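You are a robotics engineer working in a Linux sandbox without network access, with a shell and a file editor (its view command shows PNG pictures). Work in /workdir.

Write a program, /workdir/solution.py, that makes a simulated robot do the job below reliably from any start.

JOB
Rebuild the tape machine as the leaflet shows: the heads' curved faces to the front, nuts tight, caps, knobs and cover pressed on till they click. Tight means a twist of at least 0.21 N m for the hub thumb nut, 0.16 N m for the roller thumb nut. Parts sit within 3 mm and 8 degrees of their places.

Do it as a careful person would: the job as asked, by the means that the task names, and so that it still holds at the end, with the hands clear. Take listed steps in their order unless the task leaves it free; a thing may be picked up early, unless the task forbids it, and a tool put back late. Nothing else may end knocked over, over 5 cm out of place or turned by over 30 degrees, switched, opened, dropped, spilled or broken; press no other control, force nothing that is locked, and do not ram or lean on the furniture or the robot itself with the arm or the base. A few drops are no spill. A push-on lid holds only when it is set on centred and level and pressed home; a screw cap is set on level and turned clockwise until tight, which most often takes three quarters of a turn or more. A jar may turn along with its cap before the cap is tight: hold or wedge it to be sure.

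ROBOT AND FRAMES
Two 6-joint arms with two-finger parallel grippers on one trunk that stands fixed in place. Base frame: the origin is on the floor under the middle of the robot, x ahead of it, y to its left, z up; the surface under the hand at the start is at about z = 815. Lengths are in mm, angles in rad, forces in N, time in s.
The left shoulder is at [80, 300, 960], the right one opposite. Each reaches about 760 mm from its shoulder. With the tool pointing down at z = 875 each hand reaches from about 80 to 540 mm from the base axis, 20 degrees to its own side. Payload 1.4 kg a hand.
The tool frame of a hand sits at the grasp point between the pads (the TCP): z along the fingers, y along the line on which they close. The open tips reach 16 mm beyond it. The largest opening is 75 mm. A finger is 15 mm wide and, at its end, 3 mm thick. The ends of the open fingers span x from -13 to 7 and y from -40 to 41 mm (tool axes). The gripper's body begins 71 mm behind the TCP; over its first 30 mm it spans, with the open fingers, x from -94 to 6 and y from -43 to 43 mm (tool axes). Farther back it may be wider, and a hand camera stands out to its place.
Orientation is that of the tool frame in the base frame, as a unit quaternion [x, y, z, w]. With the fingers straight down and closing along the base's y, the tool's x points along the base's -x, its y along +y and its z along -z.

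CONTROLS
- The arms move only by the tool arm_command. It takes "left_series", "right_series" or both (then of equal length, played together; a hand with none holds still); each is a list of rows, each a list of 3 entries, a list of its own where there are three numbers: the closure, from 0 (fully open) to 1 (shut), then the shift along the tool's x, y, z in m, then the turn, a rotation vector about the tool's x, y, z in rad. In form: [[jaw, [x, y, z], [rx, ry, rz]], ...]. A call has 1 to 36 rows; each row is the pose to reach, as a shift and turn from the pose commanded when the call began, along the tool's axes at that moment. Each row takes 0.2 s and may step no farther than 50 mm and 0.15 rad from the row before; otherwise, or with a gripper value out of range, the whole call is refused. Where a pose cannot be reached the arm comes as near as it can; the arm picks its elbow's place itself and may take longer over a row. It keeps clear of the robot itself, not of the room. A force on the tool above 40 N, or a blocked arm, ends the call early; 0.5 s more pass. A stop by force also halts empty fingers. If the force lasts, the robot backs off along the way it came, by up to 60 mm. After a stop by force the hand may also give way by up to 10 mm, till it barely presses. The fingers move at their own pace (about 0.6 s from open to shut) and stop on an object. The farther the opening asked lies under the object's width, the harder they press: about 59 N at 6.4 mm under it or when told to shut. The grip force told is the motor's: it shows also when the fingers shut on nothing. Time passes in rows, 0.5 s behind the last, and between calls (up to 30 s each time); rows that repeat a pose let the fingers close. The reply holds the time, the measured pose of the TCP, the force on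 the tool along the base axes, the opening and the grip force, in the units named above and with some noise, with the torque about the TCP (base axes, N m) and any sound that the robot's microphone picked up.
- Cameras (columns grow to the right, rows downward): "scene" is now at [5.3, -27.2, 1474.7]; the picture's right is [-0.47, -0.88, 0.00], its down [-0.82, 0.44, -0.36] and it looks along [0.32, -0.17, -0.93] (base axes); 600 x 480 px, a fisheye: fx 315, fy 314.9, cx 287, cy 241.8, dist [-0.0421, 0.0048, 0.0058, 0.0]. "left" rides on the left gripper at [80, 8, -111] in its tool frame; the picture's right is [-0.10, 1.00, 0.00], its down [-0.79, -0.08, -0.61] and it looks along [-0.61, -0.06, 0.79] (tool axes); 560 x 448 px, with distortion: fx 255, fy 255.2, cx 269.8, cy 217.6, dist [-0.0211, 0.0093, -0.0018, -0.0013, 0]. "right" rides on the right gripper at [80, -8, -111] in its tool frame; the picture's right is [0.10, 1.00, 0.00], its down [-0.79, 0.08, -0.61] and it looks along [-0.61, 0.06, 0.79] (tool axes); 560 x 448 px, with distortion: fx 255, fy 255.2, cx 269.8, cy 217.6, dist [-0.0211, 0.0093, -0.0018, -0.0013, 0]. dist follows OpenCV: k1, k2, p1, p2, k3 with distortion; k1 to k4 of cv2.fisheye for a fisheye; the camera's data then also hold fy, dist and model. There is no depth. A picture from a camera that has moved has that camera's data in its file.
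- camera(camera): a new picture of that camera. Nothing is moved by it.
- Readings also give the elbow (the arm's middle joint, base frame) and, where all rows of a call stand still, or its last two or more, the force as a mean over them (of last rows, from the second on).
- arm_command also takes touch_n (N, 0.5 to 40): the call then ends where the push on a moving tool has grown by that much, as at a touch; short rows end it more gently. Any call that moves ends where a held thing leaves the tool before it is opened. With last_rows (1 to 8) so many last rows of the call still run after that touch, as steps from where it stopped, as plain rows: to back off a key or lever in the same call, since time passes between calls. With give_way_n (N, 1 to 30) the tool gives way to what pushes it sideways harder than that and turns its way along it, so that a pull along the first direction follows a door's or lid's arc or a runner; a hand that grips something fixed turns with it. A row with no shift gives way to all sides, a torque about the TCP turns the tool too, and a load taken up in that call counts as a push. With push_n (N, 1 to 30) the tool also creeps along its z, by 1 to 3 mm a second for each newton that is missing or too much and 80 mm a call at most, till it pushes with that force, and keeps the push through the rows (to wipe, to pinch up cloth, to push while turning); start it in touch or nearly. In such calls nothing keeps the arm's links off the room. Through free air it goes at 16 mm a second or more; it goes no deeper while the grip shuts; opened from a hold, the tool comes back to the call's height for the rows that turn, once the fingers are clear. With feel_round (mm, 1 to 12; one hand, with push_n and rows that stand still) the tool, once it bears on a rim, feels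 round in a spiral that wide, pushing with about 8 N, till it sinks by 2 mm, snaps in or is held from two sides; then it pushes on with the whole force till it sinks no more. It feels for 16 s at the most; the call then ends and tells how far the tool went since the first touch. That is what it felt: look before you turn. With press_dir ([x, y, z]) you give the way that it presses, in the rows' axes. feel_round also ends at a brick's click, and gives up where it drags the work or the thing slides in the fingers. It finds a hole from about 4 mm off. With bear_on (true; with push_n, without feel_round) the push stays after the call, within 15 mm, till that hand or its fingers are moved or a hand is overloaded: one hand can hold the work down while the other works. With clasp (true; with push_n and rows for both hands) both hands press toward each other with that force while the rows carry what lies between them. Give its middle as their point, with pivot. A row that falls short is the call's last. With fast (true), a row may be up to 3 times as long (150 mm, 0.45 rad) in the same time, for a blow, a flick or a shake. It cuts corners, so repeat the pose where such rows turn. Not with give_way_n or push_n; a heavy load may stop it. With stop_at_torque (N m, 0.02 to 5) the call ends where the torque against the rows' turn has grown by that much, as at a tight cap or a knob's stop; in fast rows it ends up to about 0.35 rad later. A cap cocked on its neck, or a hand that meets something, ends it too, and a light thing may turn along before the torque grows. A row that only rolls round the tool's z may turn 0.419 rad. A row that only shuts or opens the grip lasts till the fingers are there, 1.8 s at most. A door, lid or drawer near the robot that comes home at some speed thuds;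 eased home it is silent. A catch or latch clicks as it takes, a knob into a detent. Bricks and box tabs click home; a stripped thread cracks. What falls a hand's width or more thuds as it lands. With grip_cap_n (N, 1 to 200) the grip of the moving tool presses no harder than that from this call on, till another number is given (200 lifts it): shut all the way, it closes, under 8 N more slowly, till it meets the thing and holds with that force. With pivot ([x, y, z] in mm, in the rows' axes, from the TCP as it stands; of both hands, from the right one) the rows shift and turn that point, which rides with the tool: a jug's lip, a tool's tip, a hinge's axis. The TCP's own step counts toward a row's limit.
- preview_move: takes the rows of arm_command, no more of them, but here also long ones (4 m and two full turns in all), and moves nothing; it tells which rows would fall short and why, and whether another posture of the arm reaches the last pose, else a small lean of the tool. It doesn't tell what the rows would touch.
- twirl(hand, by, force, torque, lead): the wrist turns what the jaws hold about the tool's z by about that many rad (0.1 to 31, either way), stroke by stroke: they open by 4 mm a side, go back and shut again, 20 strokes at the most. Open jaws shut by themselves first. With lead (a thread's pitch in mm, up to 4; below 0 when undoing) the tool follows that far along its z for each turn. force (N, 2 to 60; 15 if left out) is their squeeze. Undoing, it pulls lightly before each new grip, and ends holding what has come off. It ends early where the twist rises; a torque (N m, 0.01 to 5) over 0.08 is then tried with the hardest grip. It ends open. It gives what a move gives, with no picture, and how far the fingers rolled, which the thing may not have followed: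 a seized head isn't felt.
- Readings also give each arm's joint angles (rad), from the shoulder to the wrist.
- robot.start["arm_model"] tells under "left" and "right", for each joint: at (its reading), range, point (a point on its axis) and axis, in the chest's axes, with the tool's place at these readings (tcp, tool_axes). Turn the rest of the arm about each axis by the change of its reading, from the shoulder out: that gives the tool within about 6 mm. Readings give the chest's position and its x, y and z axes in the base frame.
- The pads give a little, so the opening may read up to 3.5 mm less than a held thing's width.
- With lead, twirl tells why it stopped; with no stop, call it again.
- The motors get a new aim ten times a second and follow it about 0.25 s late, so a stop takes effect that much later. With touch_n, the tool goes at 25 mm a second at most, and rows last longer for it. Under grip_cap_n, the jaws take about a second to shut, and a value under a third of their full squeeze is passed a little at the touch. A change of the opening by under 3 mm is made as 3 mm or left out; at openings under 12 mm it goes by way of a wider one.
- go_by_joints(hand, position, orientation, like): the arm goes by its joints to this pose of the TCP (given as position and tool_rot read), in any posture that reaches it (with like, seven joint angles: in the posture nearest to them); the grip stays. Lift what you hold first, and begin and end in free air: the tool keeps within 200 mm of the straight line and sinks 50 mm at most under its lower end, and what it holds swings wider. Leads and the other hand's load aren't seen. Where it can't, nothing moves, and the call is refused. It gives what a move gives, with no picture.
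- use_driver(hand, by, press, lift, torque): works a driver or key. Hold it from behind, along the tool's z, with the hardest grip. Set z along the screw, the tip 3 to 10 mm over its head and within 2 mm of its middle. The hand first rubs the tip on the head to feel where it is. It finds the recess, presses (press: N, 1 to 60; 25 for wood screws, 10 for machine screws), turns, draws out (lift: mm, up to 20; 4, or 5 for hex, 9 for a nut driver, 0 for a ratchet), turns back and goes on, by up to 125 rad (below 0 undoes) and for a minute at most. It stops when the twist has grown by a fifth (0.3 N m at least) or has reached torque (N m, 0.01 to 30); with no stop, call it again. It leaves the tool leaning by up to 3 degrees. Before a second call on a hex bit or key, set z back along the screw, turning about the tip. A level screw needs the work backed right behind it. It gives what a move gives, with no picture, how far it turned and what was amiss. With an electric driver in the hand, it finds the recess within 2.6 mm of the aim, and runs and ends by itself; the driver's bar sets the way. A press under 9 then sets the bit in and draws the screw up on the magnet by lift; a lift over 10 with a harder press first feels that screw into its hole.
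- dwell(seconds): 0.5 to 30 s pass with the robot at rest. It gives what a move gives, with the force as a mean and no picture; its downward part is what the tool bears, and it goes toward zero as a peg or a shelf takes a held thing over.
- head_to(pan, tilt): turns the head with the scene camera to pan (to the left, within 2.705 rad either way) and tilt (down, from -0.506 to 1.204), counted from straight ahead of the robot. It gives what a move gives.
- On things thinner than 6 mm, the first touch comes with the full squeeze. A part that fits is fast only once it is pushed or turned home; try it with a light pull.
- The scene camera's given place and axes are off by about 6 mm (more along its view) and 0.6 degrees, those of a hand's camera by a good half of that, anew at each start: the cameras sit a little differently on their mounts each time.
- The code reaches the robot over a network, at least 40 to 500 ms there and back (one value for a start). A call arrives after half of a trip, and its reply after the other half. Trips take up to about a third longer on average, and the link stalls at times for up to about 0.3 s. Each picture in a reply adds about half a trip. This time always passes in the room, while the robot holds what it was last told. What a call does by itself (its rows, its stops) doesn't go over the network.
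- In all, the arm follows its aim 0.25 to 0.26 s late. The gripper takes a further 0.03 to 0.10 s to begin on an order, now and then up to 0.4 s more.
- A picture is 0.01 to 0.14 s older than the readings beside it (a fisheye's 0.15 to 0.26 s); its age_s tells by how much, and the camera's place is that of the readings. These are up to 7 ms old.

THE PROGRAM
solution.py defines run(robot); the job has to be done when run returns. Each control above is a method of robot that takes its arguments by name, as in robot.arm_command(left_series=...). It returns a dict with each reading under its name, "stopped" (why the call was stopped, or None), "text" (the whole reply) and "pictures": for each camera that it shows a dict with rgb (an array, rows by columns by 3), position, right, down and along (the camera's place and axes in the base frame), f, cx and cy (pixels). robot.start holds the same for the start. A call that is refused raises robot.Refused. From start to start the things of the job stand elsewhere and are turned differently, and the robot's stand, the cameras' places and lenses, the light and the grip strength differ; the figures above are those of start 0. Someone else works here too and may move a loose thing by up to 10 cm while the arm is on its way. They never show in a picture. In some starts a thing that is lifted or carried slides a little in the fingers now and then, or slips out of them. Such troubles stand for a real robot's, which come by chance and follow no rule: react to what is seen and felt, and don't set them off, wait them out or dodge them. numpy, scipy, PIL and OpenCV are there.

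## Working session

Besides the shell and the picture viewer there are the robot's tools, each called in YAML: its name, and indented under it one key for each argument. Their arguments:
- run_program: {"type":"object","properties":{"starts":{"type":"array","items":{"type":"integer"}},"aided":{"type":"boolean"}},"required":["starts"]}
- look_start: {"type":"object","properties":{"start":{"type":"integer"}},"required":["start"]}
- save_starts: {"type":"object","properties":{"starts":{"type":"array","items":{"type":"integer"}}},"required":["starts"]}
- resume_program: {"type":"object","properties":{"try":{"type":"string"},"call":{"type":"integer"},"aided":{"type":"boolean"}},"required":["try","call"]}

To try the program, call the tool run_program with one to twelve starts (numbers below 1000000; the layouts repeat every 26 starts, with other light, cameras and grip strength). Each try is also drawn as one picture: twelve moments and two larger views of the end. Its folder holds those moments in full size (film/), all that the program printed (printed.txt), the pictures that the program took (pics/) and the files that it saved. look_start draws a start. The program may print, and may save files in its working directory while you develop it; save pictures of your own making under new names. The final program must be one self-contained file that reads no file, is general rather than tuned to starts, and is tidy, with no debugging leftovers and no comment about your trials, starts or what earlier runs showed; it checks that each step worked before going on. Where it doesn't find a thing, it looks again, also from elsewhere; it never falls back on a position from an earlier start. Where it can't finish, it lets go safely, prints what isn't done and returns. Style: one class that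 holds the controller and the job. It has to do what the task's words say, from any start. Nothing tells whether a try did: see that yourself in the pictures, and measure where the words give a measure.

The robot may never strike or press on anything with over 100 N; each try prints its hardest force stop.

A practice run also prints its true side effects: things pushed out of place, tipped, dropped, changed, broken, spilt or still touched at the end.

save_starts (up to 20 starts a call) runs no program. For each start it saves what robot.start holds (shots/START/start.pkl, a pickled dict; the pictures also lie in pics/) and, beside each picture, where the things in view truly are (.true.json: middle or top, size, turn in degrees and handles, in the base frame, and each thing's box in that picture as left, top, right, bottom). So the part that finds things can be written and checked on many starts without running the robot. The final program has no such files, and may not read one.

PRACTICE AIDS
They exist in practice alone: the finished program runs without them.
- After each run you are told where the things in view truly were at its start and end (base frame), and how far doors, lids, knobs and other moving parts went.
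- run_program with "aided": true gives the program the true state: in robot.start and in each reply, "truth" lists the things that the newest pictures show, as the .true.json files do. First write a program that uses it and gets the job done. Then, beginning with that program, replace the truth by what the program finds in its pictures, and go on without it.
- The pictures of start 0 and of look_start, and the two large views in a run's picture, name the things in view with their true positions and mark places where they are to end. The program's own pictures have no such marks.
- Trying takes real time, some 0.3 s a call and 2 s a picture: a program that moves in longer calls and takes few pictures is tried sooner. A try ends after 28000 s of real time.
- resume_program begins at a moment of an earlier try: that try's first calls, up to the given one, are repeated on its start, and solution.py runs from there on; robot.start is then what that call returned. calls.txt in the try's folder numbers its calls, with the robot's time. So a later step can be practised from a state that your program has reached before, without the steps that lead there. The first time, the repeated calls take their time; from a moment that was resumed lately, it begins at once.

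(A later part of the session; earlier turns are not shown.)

```bash
cd /workdir/dev; cat src/10_head.py src/20_geom.py src/30_cam.py
```

```text
"""Rebuild the tape machine as its leaflet shows.

Everything is worked out in the deck's frame: origin in the middle of the top panel, x to the back, y to the left,
z up, lengths in mm.  The cameras find their own poses from the deck's edges; those poses calibrate the arms, and the
same pictures tell where a part stands or how it sits in the fingers.
"""
from types import SimpleNamespace as Record

import cv2
import numpy as np
from scipy.ndimage import gaussian_filter1d
from scipy.spatial.transform import Rotation

HANDS = ("left", "right")
UP = np.array([0.0, 0.0, 1.0])

# The machine.
PANEL_HEIGHT = 815.0
TABLE = -75.0
DECK_HALF = np.array([125.0, 200.0])
SPINDLES, GUIDES, SHAFTS = ((55, 115), (55, -115)), ((-45, 155), (-45, -155)), ((-98, 125), (-98, 70))
CAPSTAN, PINCH_POST = (-28, -88), (-66, -94)
POSTS = [  # places, radius, height
    (SPINDLES, 4, 51), (GUIDES, 4, 31.5), (SHAFTS, 3, 15), ([CAPSTAN], 4, 27), ([PINCH_POST], 4, 35),
    ([(-40, y) for y in (-40, -28, -6, 6, 28, 40)], 2.5, 12)]

# Its parts.  Round ones are stacks of (radius, foot, top), with circles drawn on top; the others are boxes of
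# (half depth, half width), a head's with a curved face on its front.
KINDS = {kind.name: kind for kind in (Record(**{"tiers": (), "rings": (), "box": None, "fit": "loose", **fields}) for fields in (
    dict(name="erase head", paints=("red", "red shade", "steel"), height=23, box=(11.5, 12)),
    dict(name="record head", paints=("blue", "blue shade", "steel"), height=23, box=(11.5, 12)),
    dict(name="playback head", paints=("green", "green shade", "steel"), height=23, box=(11.5, 12)),
    dict(name="pinch roller", paints=("black", "black shade", "steel"), height=20, tiers=[(18, 0, 20)], rings=(4.5, 9.5)),
    dict(name="capstan sleeve", paints=("brass", "brass shade"), height=24, tiers=[(8, 0, 24)], rings=(4.5,)),
    dict(name="roller thumb nut", paints=("brass", "brass shade"), height=16, tiers=[(13, 0, 16)], rings=(4.5,), fit="screw", torque=0.16),
    dict(name="head cover", paints=("cream", "cream shade", "cream"), height=34, box=(20.5, 53.5), fit="click"),
    dict(name="guide roller", paints=("white", "white shade"), height=20, tiers=[(14, 0, 2.5), (11, 2.5, 17.5), (14, 17.5, 20)], rings=(4.5,)),
    dict(name="roller cap", paints=("yellow", "yellow shade"), height=14, tiers=[(10, 0, 14)], fit="click"),
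    dict(name="reel table", paints=("black", "steel shade"), height=14, tiers=[(28, 0, 14)], rings=(4.5, 25.5)),
    dict(name="hub adaptor", paints=("orange", "orange shade"), height=26, tiers=[(24, 0, 4), (19.5, 4, 26)], rings=(4.5,)),
    dict(name="hub thumb nut", paints=("black", "black shade"), height=16, tiers=[(16, 0, 16)], rings=(4.5,), fit="screw", torque=0.21),
    dict(name="level knob", paints=("steel", "black shade"), height=20, tiers=[(12, 0, 20)], fit="click")))}
PAINTS = dict.fromkeys(['black', 'black shade', 'blue', 'blue shade', 'brass', 'brass shade', 'cream', 'cream shade', 'green', 'green shade', 'orange', 'orange shade', 'red', 'red shade', 'steel', 'steel shade', 'white', 'white shade', 'yellow', 'yellow shade'])
LEAFLET_STEPS = [  # what goes where, and at which height its foot comes to rest
    [("erase head", (-40, 34), 4), ("record head", (-40, 0), 4), ("playback head", (-40, -34), 4)],
    [("pinch roller", PINCH_POST, 0), ("capstan sleeve", CAPSTAN, 0)],
    [("roller thumb nut", PINCH_POST, 20)],
    [("head cover", (-40, 0), 0)],
    *([(name, place, height) for place in places] for name, places, height in (
        ("guide roller", GUIDES, 0), ("roller cap", GUIDES, 20), ("reel table", SPINDLES, 0),
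        ("hub adaptor", SPINDLES, 14), ("hub thumb nut", SPINDLES, 40), ("level knob", SHAFTS, 0)))]

# The arms.
FULL_OPENING = 75.0
BODY = [[0, 0, 0, 155, 426, 0, 800, 855], [66, 300, 0, 0, 0, 49, 855, 1010], [66, -300, 0, 0, 0, 49, 855, 1010]]
BODY_GUARDS = np.array([(84, 0, -123, 23), (-50, 0, -140, 39)] + [   # balls on the hand that the robot keeps off its body
    (x, side * y, z, radius) for side in (1, -1) for x, y, z, radius in ((-3, 37, 0, 23), (-5, 49, -54, 26), (-83, 49, -61, 25))])
CAMERA_MOUNTS = {"left": (80.2, 8.2, -110.2, -0.4958, -0.5474, 1.6025),
                 "right": (80.2, -8.2, -110.2, -0.5332, -0.4838, 1.4165)}
ARM_ERRORS = np.r_[[12.0] * 3, [0.03] * 3,               # shoulder's place and turn
                   [0.03] * 6,                           # joint zeros
                   [0.006] * 4,                          # sag under the arm's weight
                   [2.5] * 3, [0.005] * 3,               # camera on its mount
                   [0.7] * 3]                            # link lengths
HEADINGS = np.arange(-12, 12) * np.pi / 12
PITCHES = np.arange(-3, 11) / 10
RELAY_COST = 6.0
JOINT_PLAY = np.array([0.0012, 0.0008, 0.0008, 0.0015, 0.0015, 0.002])


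# ---------------------------------------------------------------------------------------------------------- geometry

def unit(v):
    return v / (np.linalg.norm(v, axis=-1, keepdims=True) + 1e-12)


def wrap(angle):
    return (angle + np.pi) % (2 * np.pi) - np.pi


def vectors(*coordinates):
    return np.stack(np.broadcast_arrays(*coordinates), -1).astype(float)


def about(axis, angle):
    """Rotation matrices about the x (0), y (1) or z (2) axis."""
    angle = np.asarray(angle, float)
    matrix = np.zeros(angle.shape + (3, 3))
    i, j = (axis + 1) % 3, (axis + 2) % 3
    matrix[..., axis, axis] = 1
    matrix[..., i, i] = matrix[..., j, j] = np.cos(angle)
    matrix[..., j, i], matrix[..., i, j] = np.sin(angle), -np.sin(angle)
    return matrix


def pose(place=(0, 0, 0), axes=np.eye(3)):
    place, axes = np.asarray(place, float), np.asarray(axes, float)
    matrix = np.zeros(np.broadcast_shapes(place.shape[:-1], axes.shape[:-2]) + (4, 4))
    matrix[..., :3, :3], matrix[..., :3, 3], matrix[..., 3, 3] = axes, place, 1
    return matrix


def inverse(frame):
    axes = np.swapaxes(frame[..., :3, :3], -1, -2)
    return pose(-(axes @ frame[..., :3, 3:])[..., 0], axes)


def carried(frame, points):
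    """Points given in a frame, in the coordinates that the frame itself is given in."""
    return points @ np.swapaxes(frame[..., :3, :3], -1, -2) + frame[..., None, :3, 3]


def raised(frame, height):
    return pose(np.multiply.outer(height, UP)) @ frame


def from_twist(twist):
    twist = np.asarray(twist, float)
    axes = Rotation.from_rotvec(twist[..., 3:].reshape(-1, 3)).as_matrix()
    return pose(twist[..., :3], axes.reshape(twist.shape[:-1] + (3, 3)))


def to_twist(frame):
    turn = Rotation.from_matrix(frame[..., :3, :3].reshape(-1, 3, 3)).as_rotvec() if frame.size else np.zeros(0)
    return np.concatenate([frame[..., :3, 3], turn.reshape(frame.shape[:-2] + (3,))], -1)


def between(first, last, shares):
    """Poses on the straight way from one pose to another."""
    return first @ from_twist(np.multiply.outer(shares, to_twist(inverse(first) @ last)))


def tool_axes(heading, pitch):
    """Fingers down, then tipped by pitch toward heading; they close on a level line."""
    return about(2, heading) @ about(1, np.pi - np.asarray(pitch))


def heading_of(frame):
    return np.arctan2(frame[..., 1, 0], frame[..., 0, 0])


def circle(count):
    angle = np.arange(count) * 2 * np.pi / count
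    return vectors(np.cos(angle), np.sin(angle), 0)


# -------------------------------------------------------------------------------------------------------- kinematics
# An arm's angles are: swing, shoulder, elbow, wrist pitch, wrist yaw, roll.

def arm_frames(arm, angles, stretch=np.zeros(3)):
    """The tool's pose, and the places of shoulder, elbow and the two wrist joints, in the base frame."""
    swing = about(2, angles[..., 0])
    slopes = np.cumsum(angles[..., 1:4], -1)
    joints = [arm.foot + swing[..., 0] * arm.shoulder]
    for i, sense in enumerate((1, 1, -1)):
        link = swing @ about(1, slopes[..., i])
        joints.append(joints[-1] + link[..., 2] * sense * (arm.links[i] + stretch[..., i, None]))
    axes = link @ about(0, angles[..., 4]) @ about(2, angles[..., 5]) @ about(1, np.pi)
    return pose(joints[-1] + axes @ arm.hand_offset, axes), np.stack(joints, -2)


def arm_angles(arm, tool):
    """The angles that bring the tool to a pose, or as near as the stretched arm gets."""
    wrist = tool[..., :3, 3] - tool[..., :3, :3] @ arm.hand_offset - arm.foot
    swing = np.arctan2(wrist[..., 1], wrist[..., 0])
    axes = about(2, -swing) @ tool[..., :3, :3] @ about(1, np.pi)
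    slope = np.arctan2(axes[..., 0, 2], axes[..., 2, 2])
    upper, fore, last = arm.links
    out = np.hypot(wrist[..., 0], wrist[..., 1]) - arm.shoulder + last * np.sin(slope)
    high = wrist[..., 2] + last * np.cos(slope)
    elbow = np.arccos(np.clip((out ** 2 + high ** 2 - upper ** 2 - fore ** 2) / (2 * upper * fore), -1, 1))
    shoulder = np.arctan2(out, high) - np.arctan2(fore * np.sin(elbow), upper + fore * np.cos(elbow))
    return np.stack([swing, shoulder, elbow, slope - shoulder - elbow, -np.arcsin(np.clip(axes[..., 1, 2], -1, 1)),
                     np.arctan2(axes[..., 1, 0], axes[..., 1, 1])], -1)


def angle_errors(angles, errors):
    """How far the joints truly stand from their readings: zero offsets, and sag by the levers of the arm's weight."""
    upper, fore, wrist = np.moveaxis(np.sin(np.cumsum(angles[..., 1:4], -1)), -1, 0)
    at_wrist = -2.0 * wrist
    at_elbow = at_wrist + 4.5 * fore
    at_yaw = -np.sin(angles[..., 4]) * np.sqrt(1 - wrist ** 2)
    return errors[..., 6:12] + vectors(0, errors[..., 12] * 0.4 * (at_elbow + 8 * upper - 8),
                                       errors[..., 13] * 0.6 * (at_elbow - 4), errors[..., 14] * at_wrist,
                                       errors[..., 15] * at_yaw, 0)


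def arm_base(arm, errors):
    return arm.base @ pose(arm.foot) @ from_twist(errors[..., :6]) @ pose(-arm.foot)


def true_tool(arm, angles, errors=None):
    """The tool's pose in the deck's frame when the joints read these angles."""
    errors = arm.errors if errors is None else errors
    return arm_base(arm, errors) @ arm_frames(arm, angles + angle_errors(angles, errors), errors[..., 22:25])[0]


def true_mount(arm, errors):
    return pose(errors[..., :3]) @ arm.mount @ from_twist(errors * (0, 0, 0, 1, 1, 1))


def angles_for(arm, tool):
    """The joint readings at which the tool truly has this pose."""
    model = Record(**{**vars(arm), "links": arm.links + arm.errors[22:25]})
    true = arm_angles(model, inverse(arm_base(arm, arm.errors)) @ tool)
    return true - angle_errors(true - angle_errors(true, arm.errors), arm.errors)


def joint_room(arm, angles):
    """How far the nearest joint is from the end of its range."""
    return np.minimum(angles - arm.limits[0], arm.limits[1] - angles).min(-1)



def body_room(arm, angles):
    """How far the hand is from where the robot would hold it off its own body."""
    guards = carried(arm_frames(arm, angles)[0], BODY_GUARDS[:, :3])
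    return (distances(guards, BODY, 70) - BODY_GUARDS[:, 3]).min(-1)

# ----------------------------------------------------------------------------------------------------------- cameras

def pixels(view, points):
    """Where points given in the camera's own frame appear in its picture."""
    x, y, z = np.moveaxis(points, -1, 0)
    k = view.distortion
    if view.fisheye:
        radius = np.hypot(x, y) + 1e-9
        angle = np.arctan2(radius, z)
        scale = angle * np.polyval([k[3], k[2], k[1], k[0], 1], angle ** 2) / radius
        return np.stack([x * scale, y * scale], -1) * view.focal + view.centre
    depth = np.maximum(z, np.hypot(x, y) / 3 + 1e-9)
    x, y = x / depth, y / depth
    r2 = x * x + y * y
    scale = 1 + r2 * (k[0] + r2 * (k[1] + r2 * k[4]))
    return np.stack([x * scale + 2 * k[2] * x * y + k[3] * (r2 + 2 * x * x),
                     y * scale + 2 * k[3] * x * y + k[2] * (r2 + 2 * y * y)], -1) * view.focal + view.centre


def project(view, points):
    return pixels(view, (points - view.pose[:3, 3]) @ view.pose[:3, :3])


def sample(image, spots):
    spots = spots.astype(np.float32)
    return cv2.remap(image, spots[..., 0], spots[..., 1], cv2.INTER_LINEAR, borderMode=cv2.BORDER_CONSTANT)


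def in_sight(view, points, hidden=None):
    spots = np.round(project(view, points)).astype(int)
    rows, columns = view.image.shape[:2]
    inside = (spots > 3).all(-1) & (spots < (columns - 4, rows - 4)).all(-1)
    hidden = view.hidden if hidden is None else hidden
    return inside & (hidden[np.clip(spots[..., 1], 0, rows - 1), np.clip(spots[..., 0], 0, columns - 1)] == 0)


def outlines(view, bodies, margin=0):
    """A mask of what convex bodies, each given by its corners, cover in the picture."""
    mask = np.zeros(view.image.shape[:2], np.uint8)
    for corners in bodies:
        if ((corners - view.pose[:3, 3]) @ view.pose[:3, 2]).max() > 0:
            hull = cv2.convexHull(np.round(project(view, corners) * 8).astype(np.int32))
            cv2.fillConvexPoly(mask, hull, 1, shift=3)
    return cv2.dilate(mask, cv2.getStructuringElement(cv2.MORPH_ELLIPSE, (2 * margin + 1,) * 2))


def plan_grid(low, high, step, height):
    return vectors(np.arange(low[0], high[0], step)[:, None], np.arange(low[1], high[1], step)[None], height)


# ------------------------------------------------------------------------------------------------------ edge fitting
# An edge sample is a row of: place (3), direction along the edge (3), direction to its outer side (3), the weights of
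# red, green and blue in what rises toward that side (3; all 0: any change of colour), and 1 for a thin dark line.

def edge_samples(places, along, outward, colour=(0, 0, 0), line=0):
    columns = [np.broadcast_to(np.asarray(c, float), np.shape(places)) for c in (places, along, outward, colour)]
    return np.column_stack(columns + [np.full(len(places), line)])


def straight_edge(first, last, count, outward, colour=(0, 0, 0)):
    first, last = np.array(first, float), np.array(last, float)
    return edge_samples(first + np.outer((np.arange(count) + 0.5) / count, last - first), unit(last - first),
                        outward, colour)


def deck_edges(eye):
    """The edges of the deck that are seen from a place."""
    red, blue, grey, cool = (1, 0, 0), (0, 0, 1), np.array([0.3, 0.5, 0.2]), (-1, 0, 1)
    edges = [straight_edge((124.3, -182, 0), (124.3, 182, 0), 60, (-1, 0, 0), red),
             straight_edge((-124.7, -182, 0), (-124.7, 182, 0), 60, (1, 0, 0), red)]
    blocks = [(-40.1, 0, 16.93, 49.94, 0, 3.56, blue)]
    for side in (1, -1):
        blocks += [(59.9, side * 29.94, 17.24, 27.27, 0, 3.69, grey), (59.96, side * 29.94, 15.15, 25.2, 2.71, 2.71, -grey)]
        for y, near, far, count, sense, colour in ((187.52, 0, 1.44, 40, -1, blue), (199.64, 1.44, TABLE + 5, 20, 1, cool)):
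            z = near if side * eye[1] < y else far
            edges.append(straight_edge((-120, side * y, z), (120, side * y, z), count, (0, side * sense, 0), colour))
        ring = circle(40)
        edges.append(edge_samples(ring * 35.83 + (55, side * 115, 0), np.cross(ring, UP), ring, grey, 1))
    for x, y, deep, wide, foot, top, colour in blocks:
        for side in (1, -1):
            z = foot if side * (eye[0] - x) > deep else top
            edges.append(straight_edge((x + side * deep, y - wide + 2.5, z), (x + side * deep, y + wide - 2.5, z),
                                       int(wide / 2.4), (side, 0, 0), colour))
            z = foot if side * (eye[1] - y) > wide else top
            edges.append(straight_edge((x - deep + 2.5, y + side * wide, z), (x + deep - 2.5, y + side * wide, z),
                                       int(deep / 2.1), (0, side, 0), colour))
    return np.vstack(edges)


def edges_in_picture(view, edges, frame):
    """The samples' pixels and outward normals, for edges given in a frame."""
    spots, ahead, outside = (project(view, carried(frame, edges[:, :3] + step))
                             for step in (0, 0.3 * edges[:, 3:6], 0.3 * edges[:, 6:9]))
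    normals = unit(ahead - spots)[:, ::-1] * (-1, 1)
    return spots, normals * np.where(((outside - spots) * normals).sum(1) < 0, -1, 1)[:, None]


def seek_edges(view, edges, spots, normals, reach):
    """Along each normal: how far off the edge lies, in pixels, and how strong it is."""
    steps = np.arange(-reach - 3, reach + 3.01, 0.5)
    lines = spots[:, None] + steps[:, None] * normals[:, None]
    across = (normals[:, ::-1] * (-1, 1))[:, None]
    profile = sum(sample(view.image, lines + k * across) for k in (-1, 0, 1)) / 3
    level = gaussian_filter1d(profile.mean(2), 5, axis=1) + 15
    slope = gaussian_filter1d(profile, 1.4, axis=1, order=1) * 6
    colour = edges[:, None, 9:12]
    response = np.where(colour.any(2), (slope * colour).sum(2), np.sqrt((slope ** 2).mean(2)))
    groove = gaussian_filter1d((profile * colour).sum(2), 1.6, axis=1, order=2) * 60
    response, steps = (np.where(edges[:, 12:] > 0, groove, response) / level)[:, 5:-5], steps[6:-6]
    before, here, after = response[:, :-2], response[:, 1:-1], response[:, 2:]
    peak = (here >= before) & (here > after)
    best = np.argmax(np.where(peak, np.minimum(here, 0.5) * np.exp(-(steps / reach) ** 2), -1), 1)
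    before, here, after, peak = (a[np.arange(len(best)), best] for a in (before, here, after, peak))
    return steps[best] + 0.25 * np.clip((before - after) / np.minimum(before - 2 * here + after, -1e-6), -1, 1), here * peak


def fit_edges(view, edges_for, frame_for, spread, start=None, hidden=None, reaches=(8, 5, 3, 2)):
    """Fit parameters, expected at 0 with a covariance of spread, so that a body's edges lie on those in the picture.

    frame_for gives the body's pose for parameters; edges_for gives its edges for the camera's place in its frame.
    """
    prior = np.linalg.inv(spread)
    values = np.zeros(len(prior)) if start is None else np.array(start, float)
    nudges = np.sqrt(np.diag(spread)) * 1e-3
    fit = Record(values=values, spread=spread, hits=0, seen=0, share=0.0, information=0 * prior)
    for reach in reaches:
        frame = frame_for(values)
        edges = edges_for((inverse(frame) @ view.pose)[:3, 3])
        edges = edges[in_sight(view, carried(frame, edges[:, :3]), hidden)]
        if len(edges) < 8:
            return fit
        spots, normals = edges_in_picture(view, edges, frame)
        offsets, strengths = seek_edges(view, edges, spots, normals, reach)
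        found = spots + offsets[:, None] * normals
        for _ in range(4):
            trials = values + np.vstack([0 * nudges, np.diag(nudges)])
            misses = ((found - project(view, carried(frame_for(trials), edges[:, :3]))) * normals).sum(-1)
            slopes = (misses[0] - misses[1:]) / nudges[:, None]
            weights = (strengths > 0.1) / (1 + (misses[0] / max(0.6, reach / 2 - 0.5)) ** 2) ** 2 / 0.6 ** 2
            information = (slopes * weights) @ slopes.T
            values = values + np.linalg.solve(information + prior, slopes @ (weights * misses[0]) - prior @ values)
    hits = int(((np.abs(misses[0]) < 1) & (strengths > 0.1)).sum())
    return Record(values=values, spread=np.linalg.inv(information + prior), hits=hits, seen=len(edges),
                  share=hits / len(edges), information=information)


def search_edges(view, edges, frame_for, spread):
    """A first guess for fit_edges when the body may be far from where it is expected."""
    edges = edges[(edges[:, 12] == 0) & in_sight(view, carried(frame_for(np.zeros(len(spread))), edges[:, :3]), 0 * view.hidden)]
    best = np.zeros((1, len(spread)))
    if len(edges) < 8:
        return best[0]
    edges = edges[::1 + len(edges) // 200]
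    normals = edges_in_picture(view, edges, frame_for(best[0]))[1]
    random = np.random.default_rng(0)
    for blur, scale, count, kept in ((4, 1.1, 4000, 30), (3, 0.4, 2500, 15), (2, 0.2, 1500, 5), (1.3, 0.08, 800, 1)):
        image = cv2.GaussianBlur(view.image, (0, 0), blur)
        gain = (view.hidden == 0)[..., None] * blur * 0.3 / (image.mean(2, keepdims=True) + 15)
        trials = best[random.integers(len(best), size=count)]
        trials = trials + scale * random.normal(size=trials.shape) @ np.linalg.cholesky(spread).T
        spots = project(view, carried(frame_for(trials), edges[:, :3]))
        right, down = ((sample((cv2.Sobel(image, -1, *order) * gain).astype(np.float32), spots) * edges[:, 9:12]).sum(2)
                       for order in ((1, 0), (0, 1)))
        match = right * normals[:, 0] + down * normals[:, 1] - 1.5 * np.abs(right * normals[:, 1] - down * normals[:, 0])
        best = trials[np.argsort(-np.clip(match, 0, 0.6).sum(1))[:kept]]
    return best[0]
```

```bash
cd /workdir/dev; cat src/40_models.py src/45_find.py src/50_class.py
```

```text
# ------------------------------------------------------------------------------------------------------------ solids
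# A solid is an upright box with rounded corners: x, y, yaw, half depth, half width, corner radius, foot, top.

def block(x, y, deep, wide, foot, top, yaw=0.0):
    return [x, y, yaw, deep, wide, 0, foot, top]


def cylinder(x, y, radius, foot, top):
    return [x, y, 0, 0, 0, radius, foot, top]


def distances(points, solids, most=20.0):
    """How far points are from the nearest solid, up to a limit; below 0 inside."""
    x, y, z = points.reshape(-1, 3).T.copy()
    nearest = np.full(len(x), float(most))
    for cx, cy, yaw, deep, wide, radius, foot, top in solids:
        reach = np.hypot(deep, wide) + radius + most
        near = np.flatnonzero((z < top + most) & (np.abs(x - cx) < reach) & (np.abs(y - cy) < reach))
        if len(near):
            dx, dy = x[near] - cx, y[near] - cy
            along = np.abs(dx * np.cos(yaw) + dy * np.sin(yaw)) - deep
            across = np.abs(dy * np.cos(yaw) - dx * np.sin(yaw)) - wide
            gap = corner_distance(corner_distance(along, across) - radius, np.maximum(foot - z[near], z[near] - top))
            nearest[near] = np.minimum(nearest[near], gap)
    return nearest.reshape(points.shape[:-1])


def corner_distance(first, second):
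    return np.hypot(np.maximum(first, 0), np.maximum(second, 0)) + np.minimum(np.maximum(first, second), 0)


def unblocked(points, eyes, solids, first=3.0, last=240.0, step=4.0, margin=0.5):
    """Whether the lines of sight from points toward the eyes pass all solids."""
    rays = points[..., None, :] + unit(eyes - points)[..., None, :] * np.arange(first, last, step)[:, None]
    return distances(rays, solids, margin + 1).min(-1) > margin


def machine_solids():
    return ([block(0, 0, 125, 200, TABLE, 1), block(-126, -93, 5, 63, -36, -24), block(-40, 0, 17, 50, 0, 4),
             block(60, 0, 17.5, 57.5, 0, 4)]
            + [cylinder(*place, radius, 0, height) for places, radius, height in POSTS for place in places])


def part_solids(kind, frame):
    x, y, z = frame[:3, 3]
    if kind.box:
        return [block(x, y, *kind.box, z, z + kind.height, heading_of(frame))]
    return [cylinder(x, y, radius, z + foot, z + top) for radius, foot, top in kind.tiers]


def part_radius(kind):
    return np.hypot(*kind.box) if kind.box else max(tier[0] for tier in kind.tiers)


def part_hull(kind):
    """Points round a part's foot and top."""
    if kind.box:
        steps = np.linspace(-1, 1, 11)
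        rim = np.vstack([vectors(*pair, 0) for s in (1, -1) for pair in ((steps, s), (s, steps))]) * (*kind.box, 0)
    else:
        rim = circle(20) * part_radius(kind)
    return np.vstack([rim, rim + kind.height * UP])


# ------------------------------------------------------------------------------------------------------------- parts

def head_outline():
    """A head from above: the corners of its coloured body, and points along its curved face."""
    across = np.linspace(-1, 1, 7)
    return (vectors([-5.5, 11.5, 11.5, -5.5], [12, 12, -12, -12], 0),
            vectors(-11.5 + 6 * np.abs(across) ** 2.4, 11.5 * across, 0))


def prism_edges(corners, foot, top, eye, step, smooth=False):
    """The edges of an upright prism, its corners given clockwise, that are seen from a place."""
    edges, following = [], np.roll(corners, -1, 0)
    outward = unit(np.cross(UP, following - corners))
    facing = ((eye - corners) * outward).sum(1) > 0
    for first, last, normal, seen, seen_before in zip(corners, following, outward, facing, np.roll(facing, 1)):
        count = max(1, round(np.linalg.norm(last - first) / step))
        edges += [straight_edge(first + z * UP, last + z * UP, count, normal) for z in (top, foot)[:1 + seen]]
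        if seen != seen_before or (seen and not smooth):
            edges.append(straight_edge(first + foot * UP, first + top * UP, round((top - foot) / step), unit(first)))
    return edges


def part_edges(kind, eye):
    """The edges of a part that are seen from a place in its own frame."""
    if kind.name == "head cover":
        return np.vstack(prism_edges(vectors([1, 1, -1, -1], [1, -1, -1, 1], 0) * (*kind.box, 0), 0, kind.height, eye, 4))
    if kind.box:
        body, face = head_outline()
        edges = prism_edges(body, 0, kind.height, eye, 2) + [
            straight_edge(a + z * UP, b + z * UP, 2, unit(a + b))
            for a, b in zip(face, face[1:]) for z in (kind.height - 0.5, 0)]
        edges = np.vstack(edges)
        solids = [block(3, 0, 8.5, 12, 0, kind.height), [-7, 0, 0, 0, 5, 4.5, 0, kind.height - 0.5]]
        return edges[unblocked(edges[:, :3], eye, solids, 1.5, 40, 1.5, -0.3)]
    edges, toward = [], unit(eye * (1, 1, 0))
    for radius, foot, top in kind.tiers:
        ring = circle(int(radius * 2) + 16)
        edges.append(edge_samples(ring * radius + top * UP, np.cross(ring, UP), ring))
        edges.append(edge_samples(ring * radius + foot * UP, np.cross(ring, UP), ring)[ring @ eye > radius])
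        for sense in (1, -1):
            out = about(2, sense * np.arccos(min(1, radius / np.hypot(*eye[:2])))) @ toward
            edges.append(straight_edge(out * radius + foot * UP, out * radius + top * UP, int((top - foot) / 2.5), out))
    for radius in kind.rings:
        ring = circle(int(radius * 2) + 8)
        edges.append(edge_samples(ring * radius + kind.height * UP, np.cross(ring, UP), ring))
    edges = np.vstack(edges)
    return edges[unblocked(edges[:, :3], eye, part_solids(kind, np.eye(4)), 1.5, 50, 1.5, -0.2)]


# ----------------------------------------------------------------------------------------------------------- gripper

FINGER = np.array([  # along the tool's z: the x of the finger's sloping edge, and its thickness
    (12.2, -8.65, 2.5), (5.2, -15.1, 3.74), (-1.8, -20.4, 5.0), (-11.8, -26.55, 6.74), (-21.8, -33.1, 10.8), (-41.8, -58, 19.2),
    (-52, -95, 27), (-60, -95, 32), (-75, -95, 32)])
FINGER_FLAT = 6.65
FINGER_TIP = 15.2


def finger_edges(opening):
    """The fingers' outlines as the hand's own camera sees them."""
    edges, (z, x, thick), grey = [], FINGER.T, (0.33, 0.33, 0.33)
    for side in (1, -1):
        pad = opening / 2 + 0.5
        for points, outward in ((vectors(x, side * pad, z)[:5], -side), (vectors(FINGER_FLAT, side * (pad + thick), z)[:6], side)):
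            edges += [straight_edge(a, b, 6, (0, outward, 0), grey) for a, b in zip(points, points[1:])]
    return np.vstack(edges)


def gripper_bodies(opening):
    """Convex pieces that cover the gripper in its camera's picture."""
    bodies = [np.array([(x, y, z) for x in (-97, 9) for y in (-48, 48) for z in (-60, -150)], float)]
    for side in (1, -1):
        layers = [[(x, side * (opening / 2 + y), z + 3 * (z > 10)) for x in (slope, FINGER_FLAT) for y in (0, thick + 1)]
                  for z, slope, thick in FINGER]
        bodies += [np.array(upper + lower) for upper, lower in zip(layers, layers[1:])]
    return bodies


def gripper_balls(opening):
    """Rows of x, y, z and radius that together stand for the hand."""
    balls = []
    for z in (FINGER_TIP, 10, 5, 0, -6, -12, -20, -29, -40, -52, -62, -74):
        slope, thick = (np.interp(-z, -FINGER[:, 0], FINGER[:, i]) for i in (1, 2))
        along = np.linspace(slope, FINGER_FLAT, 5 if z > -10 else 7)
        balls += [(x, side * (opening / 2 + y), z, 0) for side in (1, -1) for x in along
                  for y in ((0, thick) if x in (slope, FINGER_FLAT) or z > 0 else (thick,))]
    balls += [(x, y, z, 14) for x in np.linspace(-83, -6, 5) for y in np.linspace(-32, 32, 4) for z in (-76, -94)]
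    balls += [(-44, 0, z, 36) for z in (-125, -160, -195)] + [(80, 0, -115, 20), (55, 0, -118, 14), (30, 0, -118, 14)]
    return np.array(balls, float)


def grasp_pose(kind, heading, pitch, lean=0.0, shift=0.0):
    """The tool's pose in a part's frame: the pads as far down its side as they should go."""
    axes = tool_axes(heading, pitch) @ about(0, lean)
    lowest = FINGER_TIP * np.cos(pitch) + np.maximum(FINGER_FLAT * np.sin(pitch), FINGER[0, 1] * np.sin(pitch))
    tips = {"hub adaptor": 9.0, "guide roller": 0.5, "head cover": 16.0}.get(kind.name, max(3.0, kind.height - 15.0))
    return pose(vectors(np.cos(heading), np.sin(heading), 0) * np.asarray(shift - 1 - 7 * pitch)[..., None]
                + vectors(0, 0, lowest + max(tips, 2.0) + np.abs(np.sin(lean)) * grip_width(kind) * 0.7), axes)


def grip_width(kind):
    return 2 * (kind.tiers[-1][0] if kind.tiers else kind.box[kind.name != "head cover"])


def entry_height(seat):
    """How far above its seat a part's foot comes clear of what it is set over."""
    if np.abs(seat[:2, 3] - (-40, 0)).max() < 1 and seat[2, 3] == 0:
        return 28.0
    return max(height for places, _, height in POSTS for place in places if np.hypot(*(seat[:2, 3] - place)) < 8) - seat[2, 3]


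class Trouble(Exception):
    """A step did not go as it should."""


# ---------------------------------------------------------------------------------------------------- finding things

def part_faces(kind):
    """Spots on a part, as rows of place (3), normal (3), area and the number of their paint."""
    paints, step = [list(PAINTS).index(paint) for paint in kind.paints], max(2.5, part_radius(kind) / 5.5)
    top, side, patch = paints[0], paints[1], paints[-1]
    half = kind.box or (kind.tiers[-1][0],) * 2
    x, y = (np.ravel(a) for a in np.meshgrid(*((np.arange(n) + 0.5) / n * 2 * h - h for h in half for n in [round(2 * h / step)])))
    area, radius = 4 * half[0] * half[1] / len(x), np.hypot(x, y)
    paint = np.full(len(x), top)
    if kind.box:
        kept = np.ones(len(x), bool) if kind.name == "head cover" else x > -11.5 + 6 * (np.abs(y) / 11.5) ** 2.4
        paint[x < -5.5] = patch
        along = np.linspace(-0.8, 0.8, 5)
        rim = np.vstack([vectors(*pair, 0) for s in (1, -1) for pair in ((along, s), (s, along))])
        normals, rim = np.trunc(rim), rim * (*half, 0)
        widths = np.abs(normals[:, :2]) @ half[::-1] * 2 / 5
        plain = (rim[:, 0] > -5.5) | (kind.name == "head cover")
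        rim, normals, widths = rim[plain], normals[plain], widths[plain]
    else:
        kept = (radius < half[0]) & (radius > min(kind.rings, default=0))
        if kind.name == "pinch roller":
            paint[radius < kind.rings[1]] = patch
        normals = circle(14)
        rim, widths = normals * half[0], np.full(14, 2 * np.pi * half[0] / 14)
    faces = [np.column_stack([vectors(x, y, kind.height), np.tile(UP, (len(x), 1)), np.full(len(x), area), paint])[kept]]
    for share in (0.2, 0.5, 0.8):
        faces.append(np.column_stack([rim + share * kind.height * UP, normals, widths * kind.height / 3, np.full(len(rim), side)]))
    return np.vstack(faces)


def tones(image, reference):
    """Colours as brightness, redness and greenness against a reference colour."""
    red, green, blue = np.moveaxis(np.log((image + 8) / (reference + 8)), -1, 0)
    return np.stack([(red + green + blue) / 3, red - blue, green - (red + blue) / 2], -1)

class TapeMachineJob:
    """The controller of both arms and the job they do."""

    def __init__(self, robot):
        self.robot = robot
        self.arms = {hand: self.describe_arm(hand) for hand in HANDS}
        self.parts = []
        self.fixtures = machine_solids() + [block(0, 0, 2000, 2000, TABLE - 100, TABLE)]
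        self.deck = None
        self.note_readings(robot.start)
        for arm in self.arms.values():
            arm.aim = arm.reading

    # ------------------------------------------------------------------------------------------------------ readings

    def describe_arm(self, hand):
        start = self.robot.start
        model = start["arm_model"][hand]
        used = [0, 1, 3, 4, 5, 6]
        points = np.array(model["point"])[used] + start["chest position"]
        axes = unit(np.array(model["axis"])[used])
        tool = pose(np.add(model["tcp"], start["chest position"]),
                    Rotation.from_matrix(np.transpose(model["tool_axes"])).as_matrix())
        wrist = points[4] + axes[4] * ((points[5] - points[4]) @ axes[4])
        arm = Record(hand=hand, side=1 if hand == "left" else -1, foot=np.r_[points[0, :2], points[1, 2]],
                     shoulder=np.linalg.norm((points[1] - points[0])[:2]),
                     links=np.linalg.norm(np.diff([*points[1:4], wrist], axis=0), axis=1),
                     hand_offset=(tool[:3, 3] - wrist) @ tool[:3, :3], mount=from_twist(CAMERA_MOUNTS[hand]),
                     base=pose((0, 0, -PANEL_HEIGHT)), errors=0 * ARM_ERRORS, spread=np.diag(ARM_ERRORS ** 2),
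                     sightings=[], finger_sightings=[], offset=np.eye(4), jaw=FULL_OPENING, load=None)
        senses = np.sign([axes[0, 2], 1, 1, 1, axes[4] @ np.cross(axes[3], points[3] - wrist), -axes[5] @ tool[:3, 2]])
        ends = np.array(model["range"])[used].T - np.array(model["at"])[used]
        arm.limits = np.sort(arm_angles(arm, tool) + senses * ends, axis=0)
        return arm

    def note_readings(self, reply):
        for hand, arm in self.arms.items():
            arm.reading = pose(reply[hand + "_position"], Rotation.from_quat(reply[hand + "_tool_rot"]).as_matrix())
            arm.angles = arm_angles(arm, arm.reading)
            arm.opening = reply[hand + "_gripper_width"]
            arm.force = np.array(reply[hand + "_contact_force"])
        return reply

    @staticmethod
    def tool(arm):
        return arm.offset @ true_tool(arm, arm.angles)

    # -------------------------------------------------------------------------------------------------------- motion

    def send(self, arm, aims, **options):
        """Play poses of the base frame, one a row."""
        for first in range(0, len(aims), 36):
            rows = aims[first:first + 36]
            series = [[float(1 - arm.jaw / FULL_OPENING), (twist[:3] / 1000).tolist(), twist[3:].tolist()]
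                      for twist in to_twist(inverse(arm.aim) @ rows)]
            reply = self.note_readings(self.robot.arm_command(**{arm.hand + "_series": series}, **options))
            arm.aim = rows[-1]
            if reply["stopped"] or set(options) - {"grip_cap_n"}:
                arm.aim = arm.reading
            if reply["stopped"]:
                break
        return reply

    def follow(self, arm, path, pace=45.0, **options):
        """Run through joint angles, given close together, at up to pace mm a row, easing in and out."""
        aims = np.concatenate([[arm.aim], arm_frames(arm, path)[0]])
        steps = to_twist(inverse(aims[:-1]) @ aims[1:])
        costs = np.maximum(np.linalg.norm(steps[:, :3], axis=1) / pace, np.linalg.norm(steps[:, 3:], axis=1) / np.minimum(0.14, pace / 200))
        covered = np.r_[0, np.cumsum(costs + 1e-9)]
        speeds = np.r_[0.5, np.ones(max(0, int(np.ceil(covered[-1] - 1.35)))), 0.6, 0.25]
        marks = np.interp(np.cumsum(speeds) / speeds.sum() * covered[-1], covered, np.arange(len(covered)))
        index = np.minimum(marks.astype(int), len(steps) - 1)
        return self.send(arm, aims[index] @ from_twist(steps[index] * (marks - index)[:, None]), **options)

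    def move_straight(self, arm, goal, pace=25.0, **options):
        return self.follow(arm, angles_for(arm, between(self.aimed(arm), goal, np.linspace(0.1, 1, 10))), pace, **options)

    def move_joints(self, arm, *stops):
        stops = [arm_angles(arm, arm.aim), *stops]
        return self.follow(arm, np.vstack([np.linspace(a, b, 25)[1:] for a, b in zip(stops, stops[1:])]))

    def set_jaw(self, arm, opening, **options):
        arm.jaw = float(np.clip(opening, 0, FULL_OPENING))
        return self.send(arm, np.array([arm.aim] * 2), **options)

    @staticmethod
    def parking_angles(arm):
        return arm_angles(arm, pose(arm.foot + about(2, 1.45 * arm.side) @ (250, 0, 35), tool_axes(1.45 * arm.side, 0)))

    # ------------------------------------------------------------------------------------------ pictures, calibration

    def take_picture(self, camera):
        picture = self.robot.camera(camera=camera)["pictures"][camera]
        axes = Rotation.from_matrix(np.transpose([picture["right"], picture["down"], picture["along"]])).as_matrix()
        image = np.asarray(picture["rgb"], np.float32)
        return Record(image=image, told=pose(picture["position"], axes), hidden=np.zeros(image.shape[:2], np.uint8),
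                      focal=np.array([picture["f"], picture.get("fy", picture["f"])]),
                      centre=np.array([picture["cx"], picture["cy"]]), fisheye=picture.get("model") == "fisheye",
                      distortion=np.array(picture.get("dist", np.zeros(5)), float), located=False, arm=None)

    @staticmethod
    def camera_pose(arm, angles, errors):
        return true_tool(arm, angles, errors) @ true_mount(arm, errors[..., 16:22])

    def camera_slopes(self, arm, angles):
        """The camera's poses at these readings, and how each moves with each of the arm's errors."""
        nudges = np.vstack([0 * ARM_ERRORS, np.diag(ARM_ERRORS * 1e-3)])
        poses = self.camera_pose(arm, angles[:, None], arm.errors + nudges)
        slopes = to_twist(inverse(poses[:, :1]) @ poses[:, 1:]) / (ARM_ERRORS * 1e-3)[:, None]
        return poses[:, 0], np.swapaxes(slopes, 1, 2)

    @staticmethod
    def play_spread(slopes):
        by_play = slopes[..., 6:12] * JOINT_PLAY
        return by_play @ np.swapaxes(by_play, -1, -2) + np.diag([0.2] * 3 + [0.0007] * 3) ** 2

    def calibrate(self, arm):
        """Fit the arm's errors to all the camera poses that the deck has shown."""
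        angles, seen, spreads = (np.reshape([sighting[i] for sighting in arm.sightings], (-1, *shape))
                                 for i, shape in enumerate([(6,), (4, 4), (6, 6)]))
        for _ in range(3):
            poses, slopes = self.camera_slopes(arm, angles)
            misses = to_twist(inverse(poses) @ seen)
            weights = np.linalg.inv(spreads + self.play_spread(slopes))
            weights /= 1 + (np.einsum("ni,nij,nj->n", misses, weights, misses) * (len(angles) > 6) / 40)[:, None, None]
            information = np.diag(ARM_ERRORS ** -2.0) + np.einsum("nia,nij,njb->ab", slopes, weights, slopes)
            pull = np.einsum("nia,nij,nj->a", slopes, weights, misses) - arm.errors / ARM_ERRORS ** 2
            if arm.finger_sightings:
                mounts, spreads_of_mounts = zip(*arm.finger_sightings)
                weight = np.linalg.inv(np.mean(spreads_of_mounts, 0) + np.diag([0.3] * 3 + [0.002] * 3) ** 2)
                information[16:22, 16:22] += weight
                pull[16:22] += weight @ (np.median(mounts, 0) - arm.errors[16:22])
            arm.spread = np.linalg.inv(information)
            arm.errors = arm.errors + arm.spread @ pull

    def locate(self, view, spread):
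        """Correct a view's pose by the deck's edges.  Returns the fit, or None where too little of the deck shows."""
        def deck_for(twist):
            return view.pose @ inverse(from_twist(twist)) @ inverse(view.pose)

        start = None
        if np.sqrt(np.trace(spread[3:, 3:])) + np.sqrt(np.trace(spread[:3, :3])) / 400 > 0.03:
            start = search_edges(view, deck_edges(view.pose[:3, 3]), deck_for, spread)
        solids = self.solids(fixed=False) + [solid for arm in self.arms.values() if arm.load and arm is view.arm
                                             for solid in part_solids(arm.load.kind, view.tool @ arm.load.in_hand)]
        edges = deck_edges(view.pose[:3, 3])
        edges = edges[unblocked(edges[:, :3], view.pose[:3, 3], solids, last=120, margin=2)]
        fit = fit_edges(view, lambda eye: edges, deck_for, spread * 4, start)
        if fit.hits < 60 or fit.share < 0.6:
            return None
        view.pose, view.located = view.pose @ from_twist(fit.values), True
        return fit

    def sight_fingers(self, arm, view):
        """Learn from the fingers' outlines how the camera sits on its hand."""
        view.pose = np.eye(4)
        edges = finger_edges(arm.opening)
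        fit = fit_edges(view, lambda eye: edges, lambda errors: inverse(true_mount(arm, errors)),
                        np.diag(ARM_ERRORS[16:22] * 1.3) ** 2, arm.errors[16:22], reaches=(14, 10, 6, 4, 2, 2))
        if fit.share > 0.7:
            arm.finger_sightings.append((fit.values, fit.spread))
            self.calibrate(arm)

    def look(self, arm):
        """A picture from a hand, with the camera's and the tool's true poses."""
        view = self.take_picture(arm.hand)
        angles = arm_angles(arm, view.told @ inverse(arm.mount))
        if arm.load is None and arm.opening > 30 and len(arm.finger_sightings) < 5:
            self.sight_fingers(arm, view)
        (view.pose,), (slopes,) = self.camera_slopes(arm, angles[None])
        view.arm, view.tool = arm, true_tool(arm, angles)
        view.hidden = outlines(view, [carried(view.tool, body) for body in gripper_bodies(arm.opening)], 3)
        expected = view.pose
        fit = self.locate(view, slopes @ arm.spread @ slopes.T + self.play_spread(slopes))
        if fit:
            view.tool = view.pose @ inverse(expected) @ view.tool
            arm.sightings.append((angles, view.pose, np.linalg.inv(fit.information + np.diag([1e-3] * 3 + [10] * 3))))
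            self.calibrate(arm)
        view.angles, view.fit, arm.offset = angles, fit, view.tool @ inverse(true_tool(arm, angles))
        return view

    def look_with_head(self, pan, tilt):
        self.note_readings(self.robot.head_to(pan=float(pan), tilt=float(tilt)))
        self.note_readings(self.robot.dwell(seconds=0.5))
        view = self.take_picture("scene")
        view.pose = view.told if self.deck is None else inverse(self.deck) @ view.told
        return view

    def find_deck(self):
        """Look about for the machine and make its frame the frame of all work."""
        pattern = np.full((76, 116, 3), (55, 100, 140), np.float32)
        for colour, x, y, deep, wide in (((130, 80, 55), 0, 0, 125, 200), ((170, 168, 155), 0, 0, 125, 188),
                                         ((170, 125, 25), -40, 0, 17, 50), ((235, 230, 190), 60, 0, 15, 55)):
            pattern[round(38 + (x - deep) / 4):round(38 + (x + deep) / 4),
                    round(58 + (y - wide) / 4):round(58 + (y + wide) / 4)] = colour
        for pan, tilt in ((0, 0.95), (0.5, 0.95), (-0.5, 0.95), (0, 0.6)):
            view = self.look_with_head(pan, tilt)
            grid, matches = plan_grid((0, -800), (1000, 800), 4, PANEL_HEIGHT), []
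            for turn in np.arange(-0.6, 0.61, 0.04):
                points = grid @ about(2, turn).T
                match = cv2.matchTemplate(sample(view.image, project(view, points)), pattern, cv2.TM_CCOEFF_NORMED)
                row, column = np.unravel_index(np.argmax(match), match.shape)
                matches.append((match.max(), pose(points[row + 38, column + 58], about(2, turn))))
            view.pose = inverse(max(matches, key=lambda match: match[0])[1]) @ view.told
            if self.locate(view, np.diag([8] * 3 + [0.015] * 3) ** 2):
                deck = view.told @ inverse(view.pose)
                self.deck = pose((*deck[:2, 3], PANEL_HEIGHT), about(2, heading_of(deck)))
                for arm in self.arms.values():
                    arm.base = inverse(self.deck)
                base = inverse(self.deck)
                self.fixtures.append(block(*base[:2, 3], 147, 420, 798 - PANEL_HEIGHT, 855 - PANEL_HEIGHT, heading_of(base)))
                return view
        raise RuntimeError("the tape machine was not found")
```

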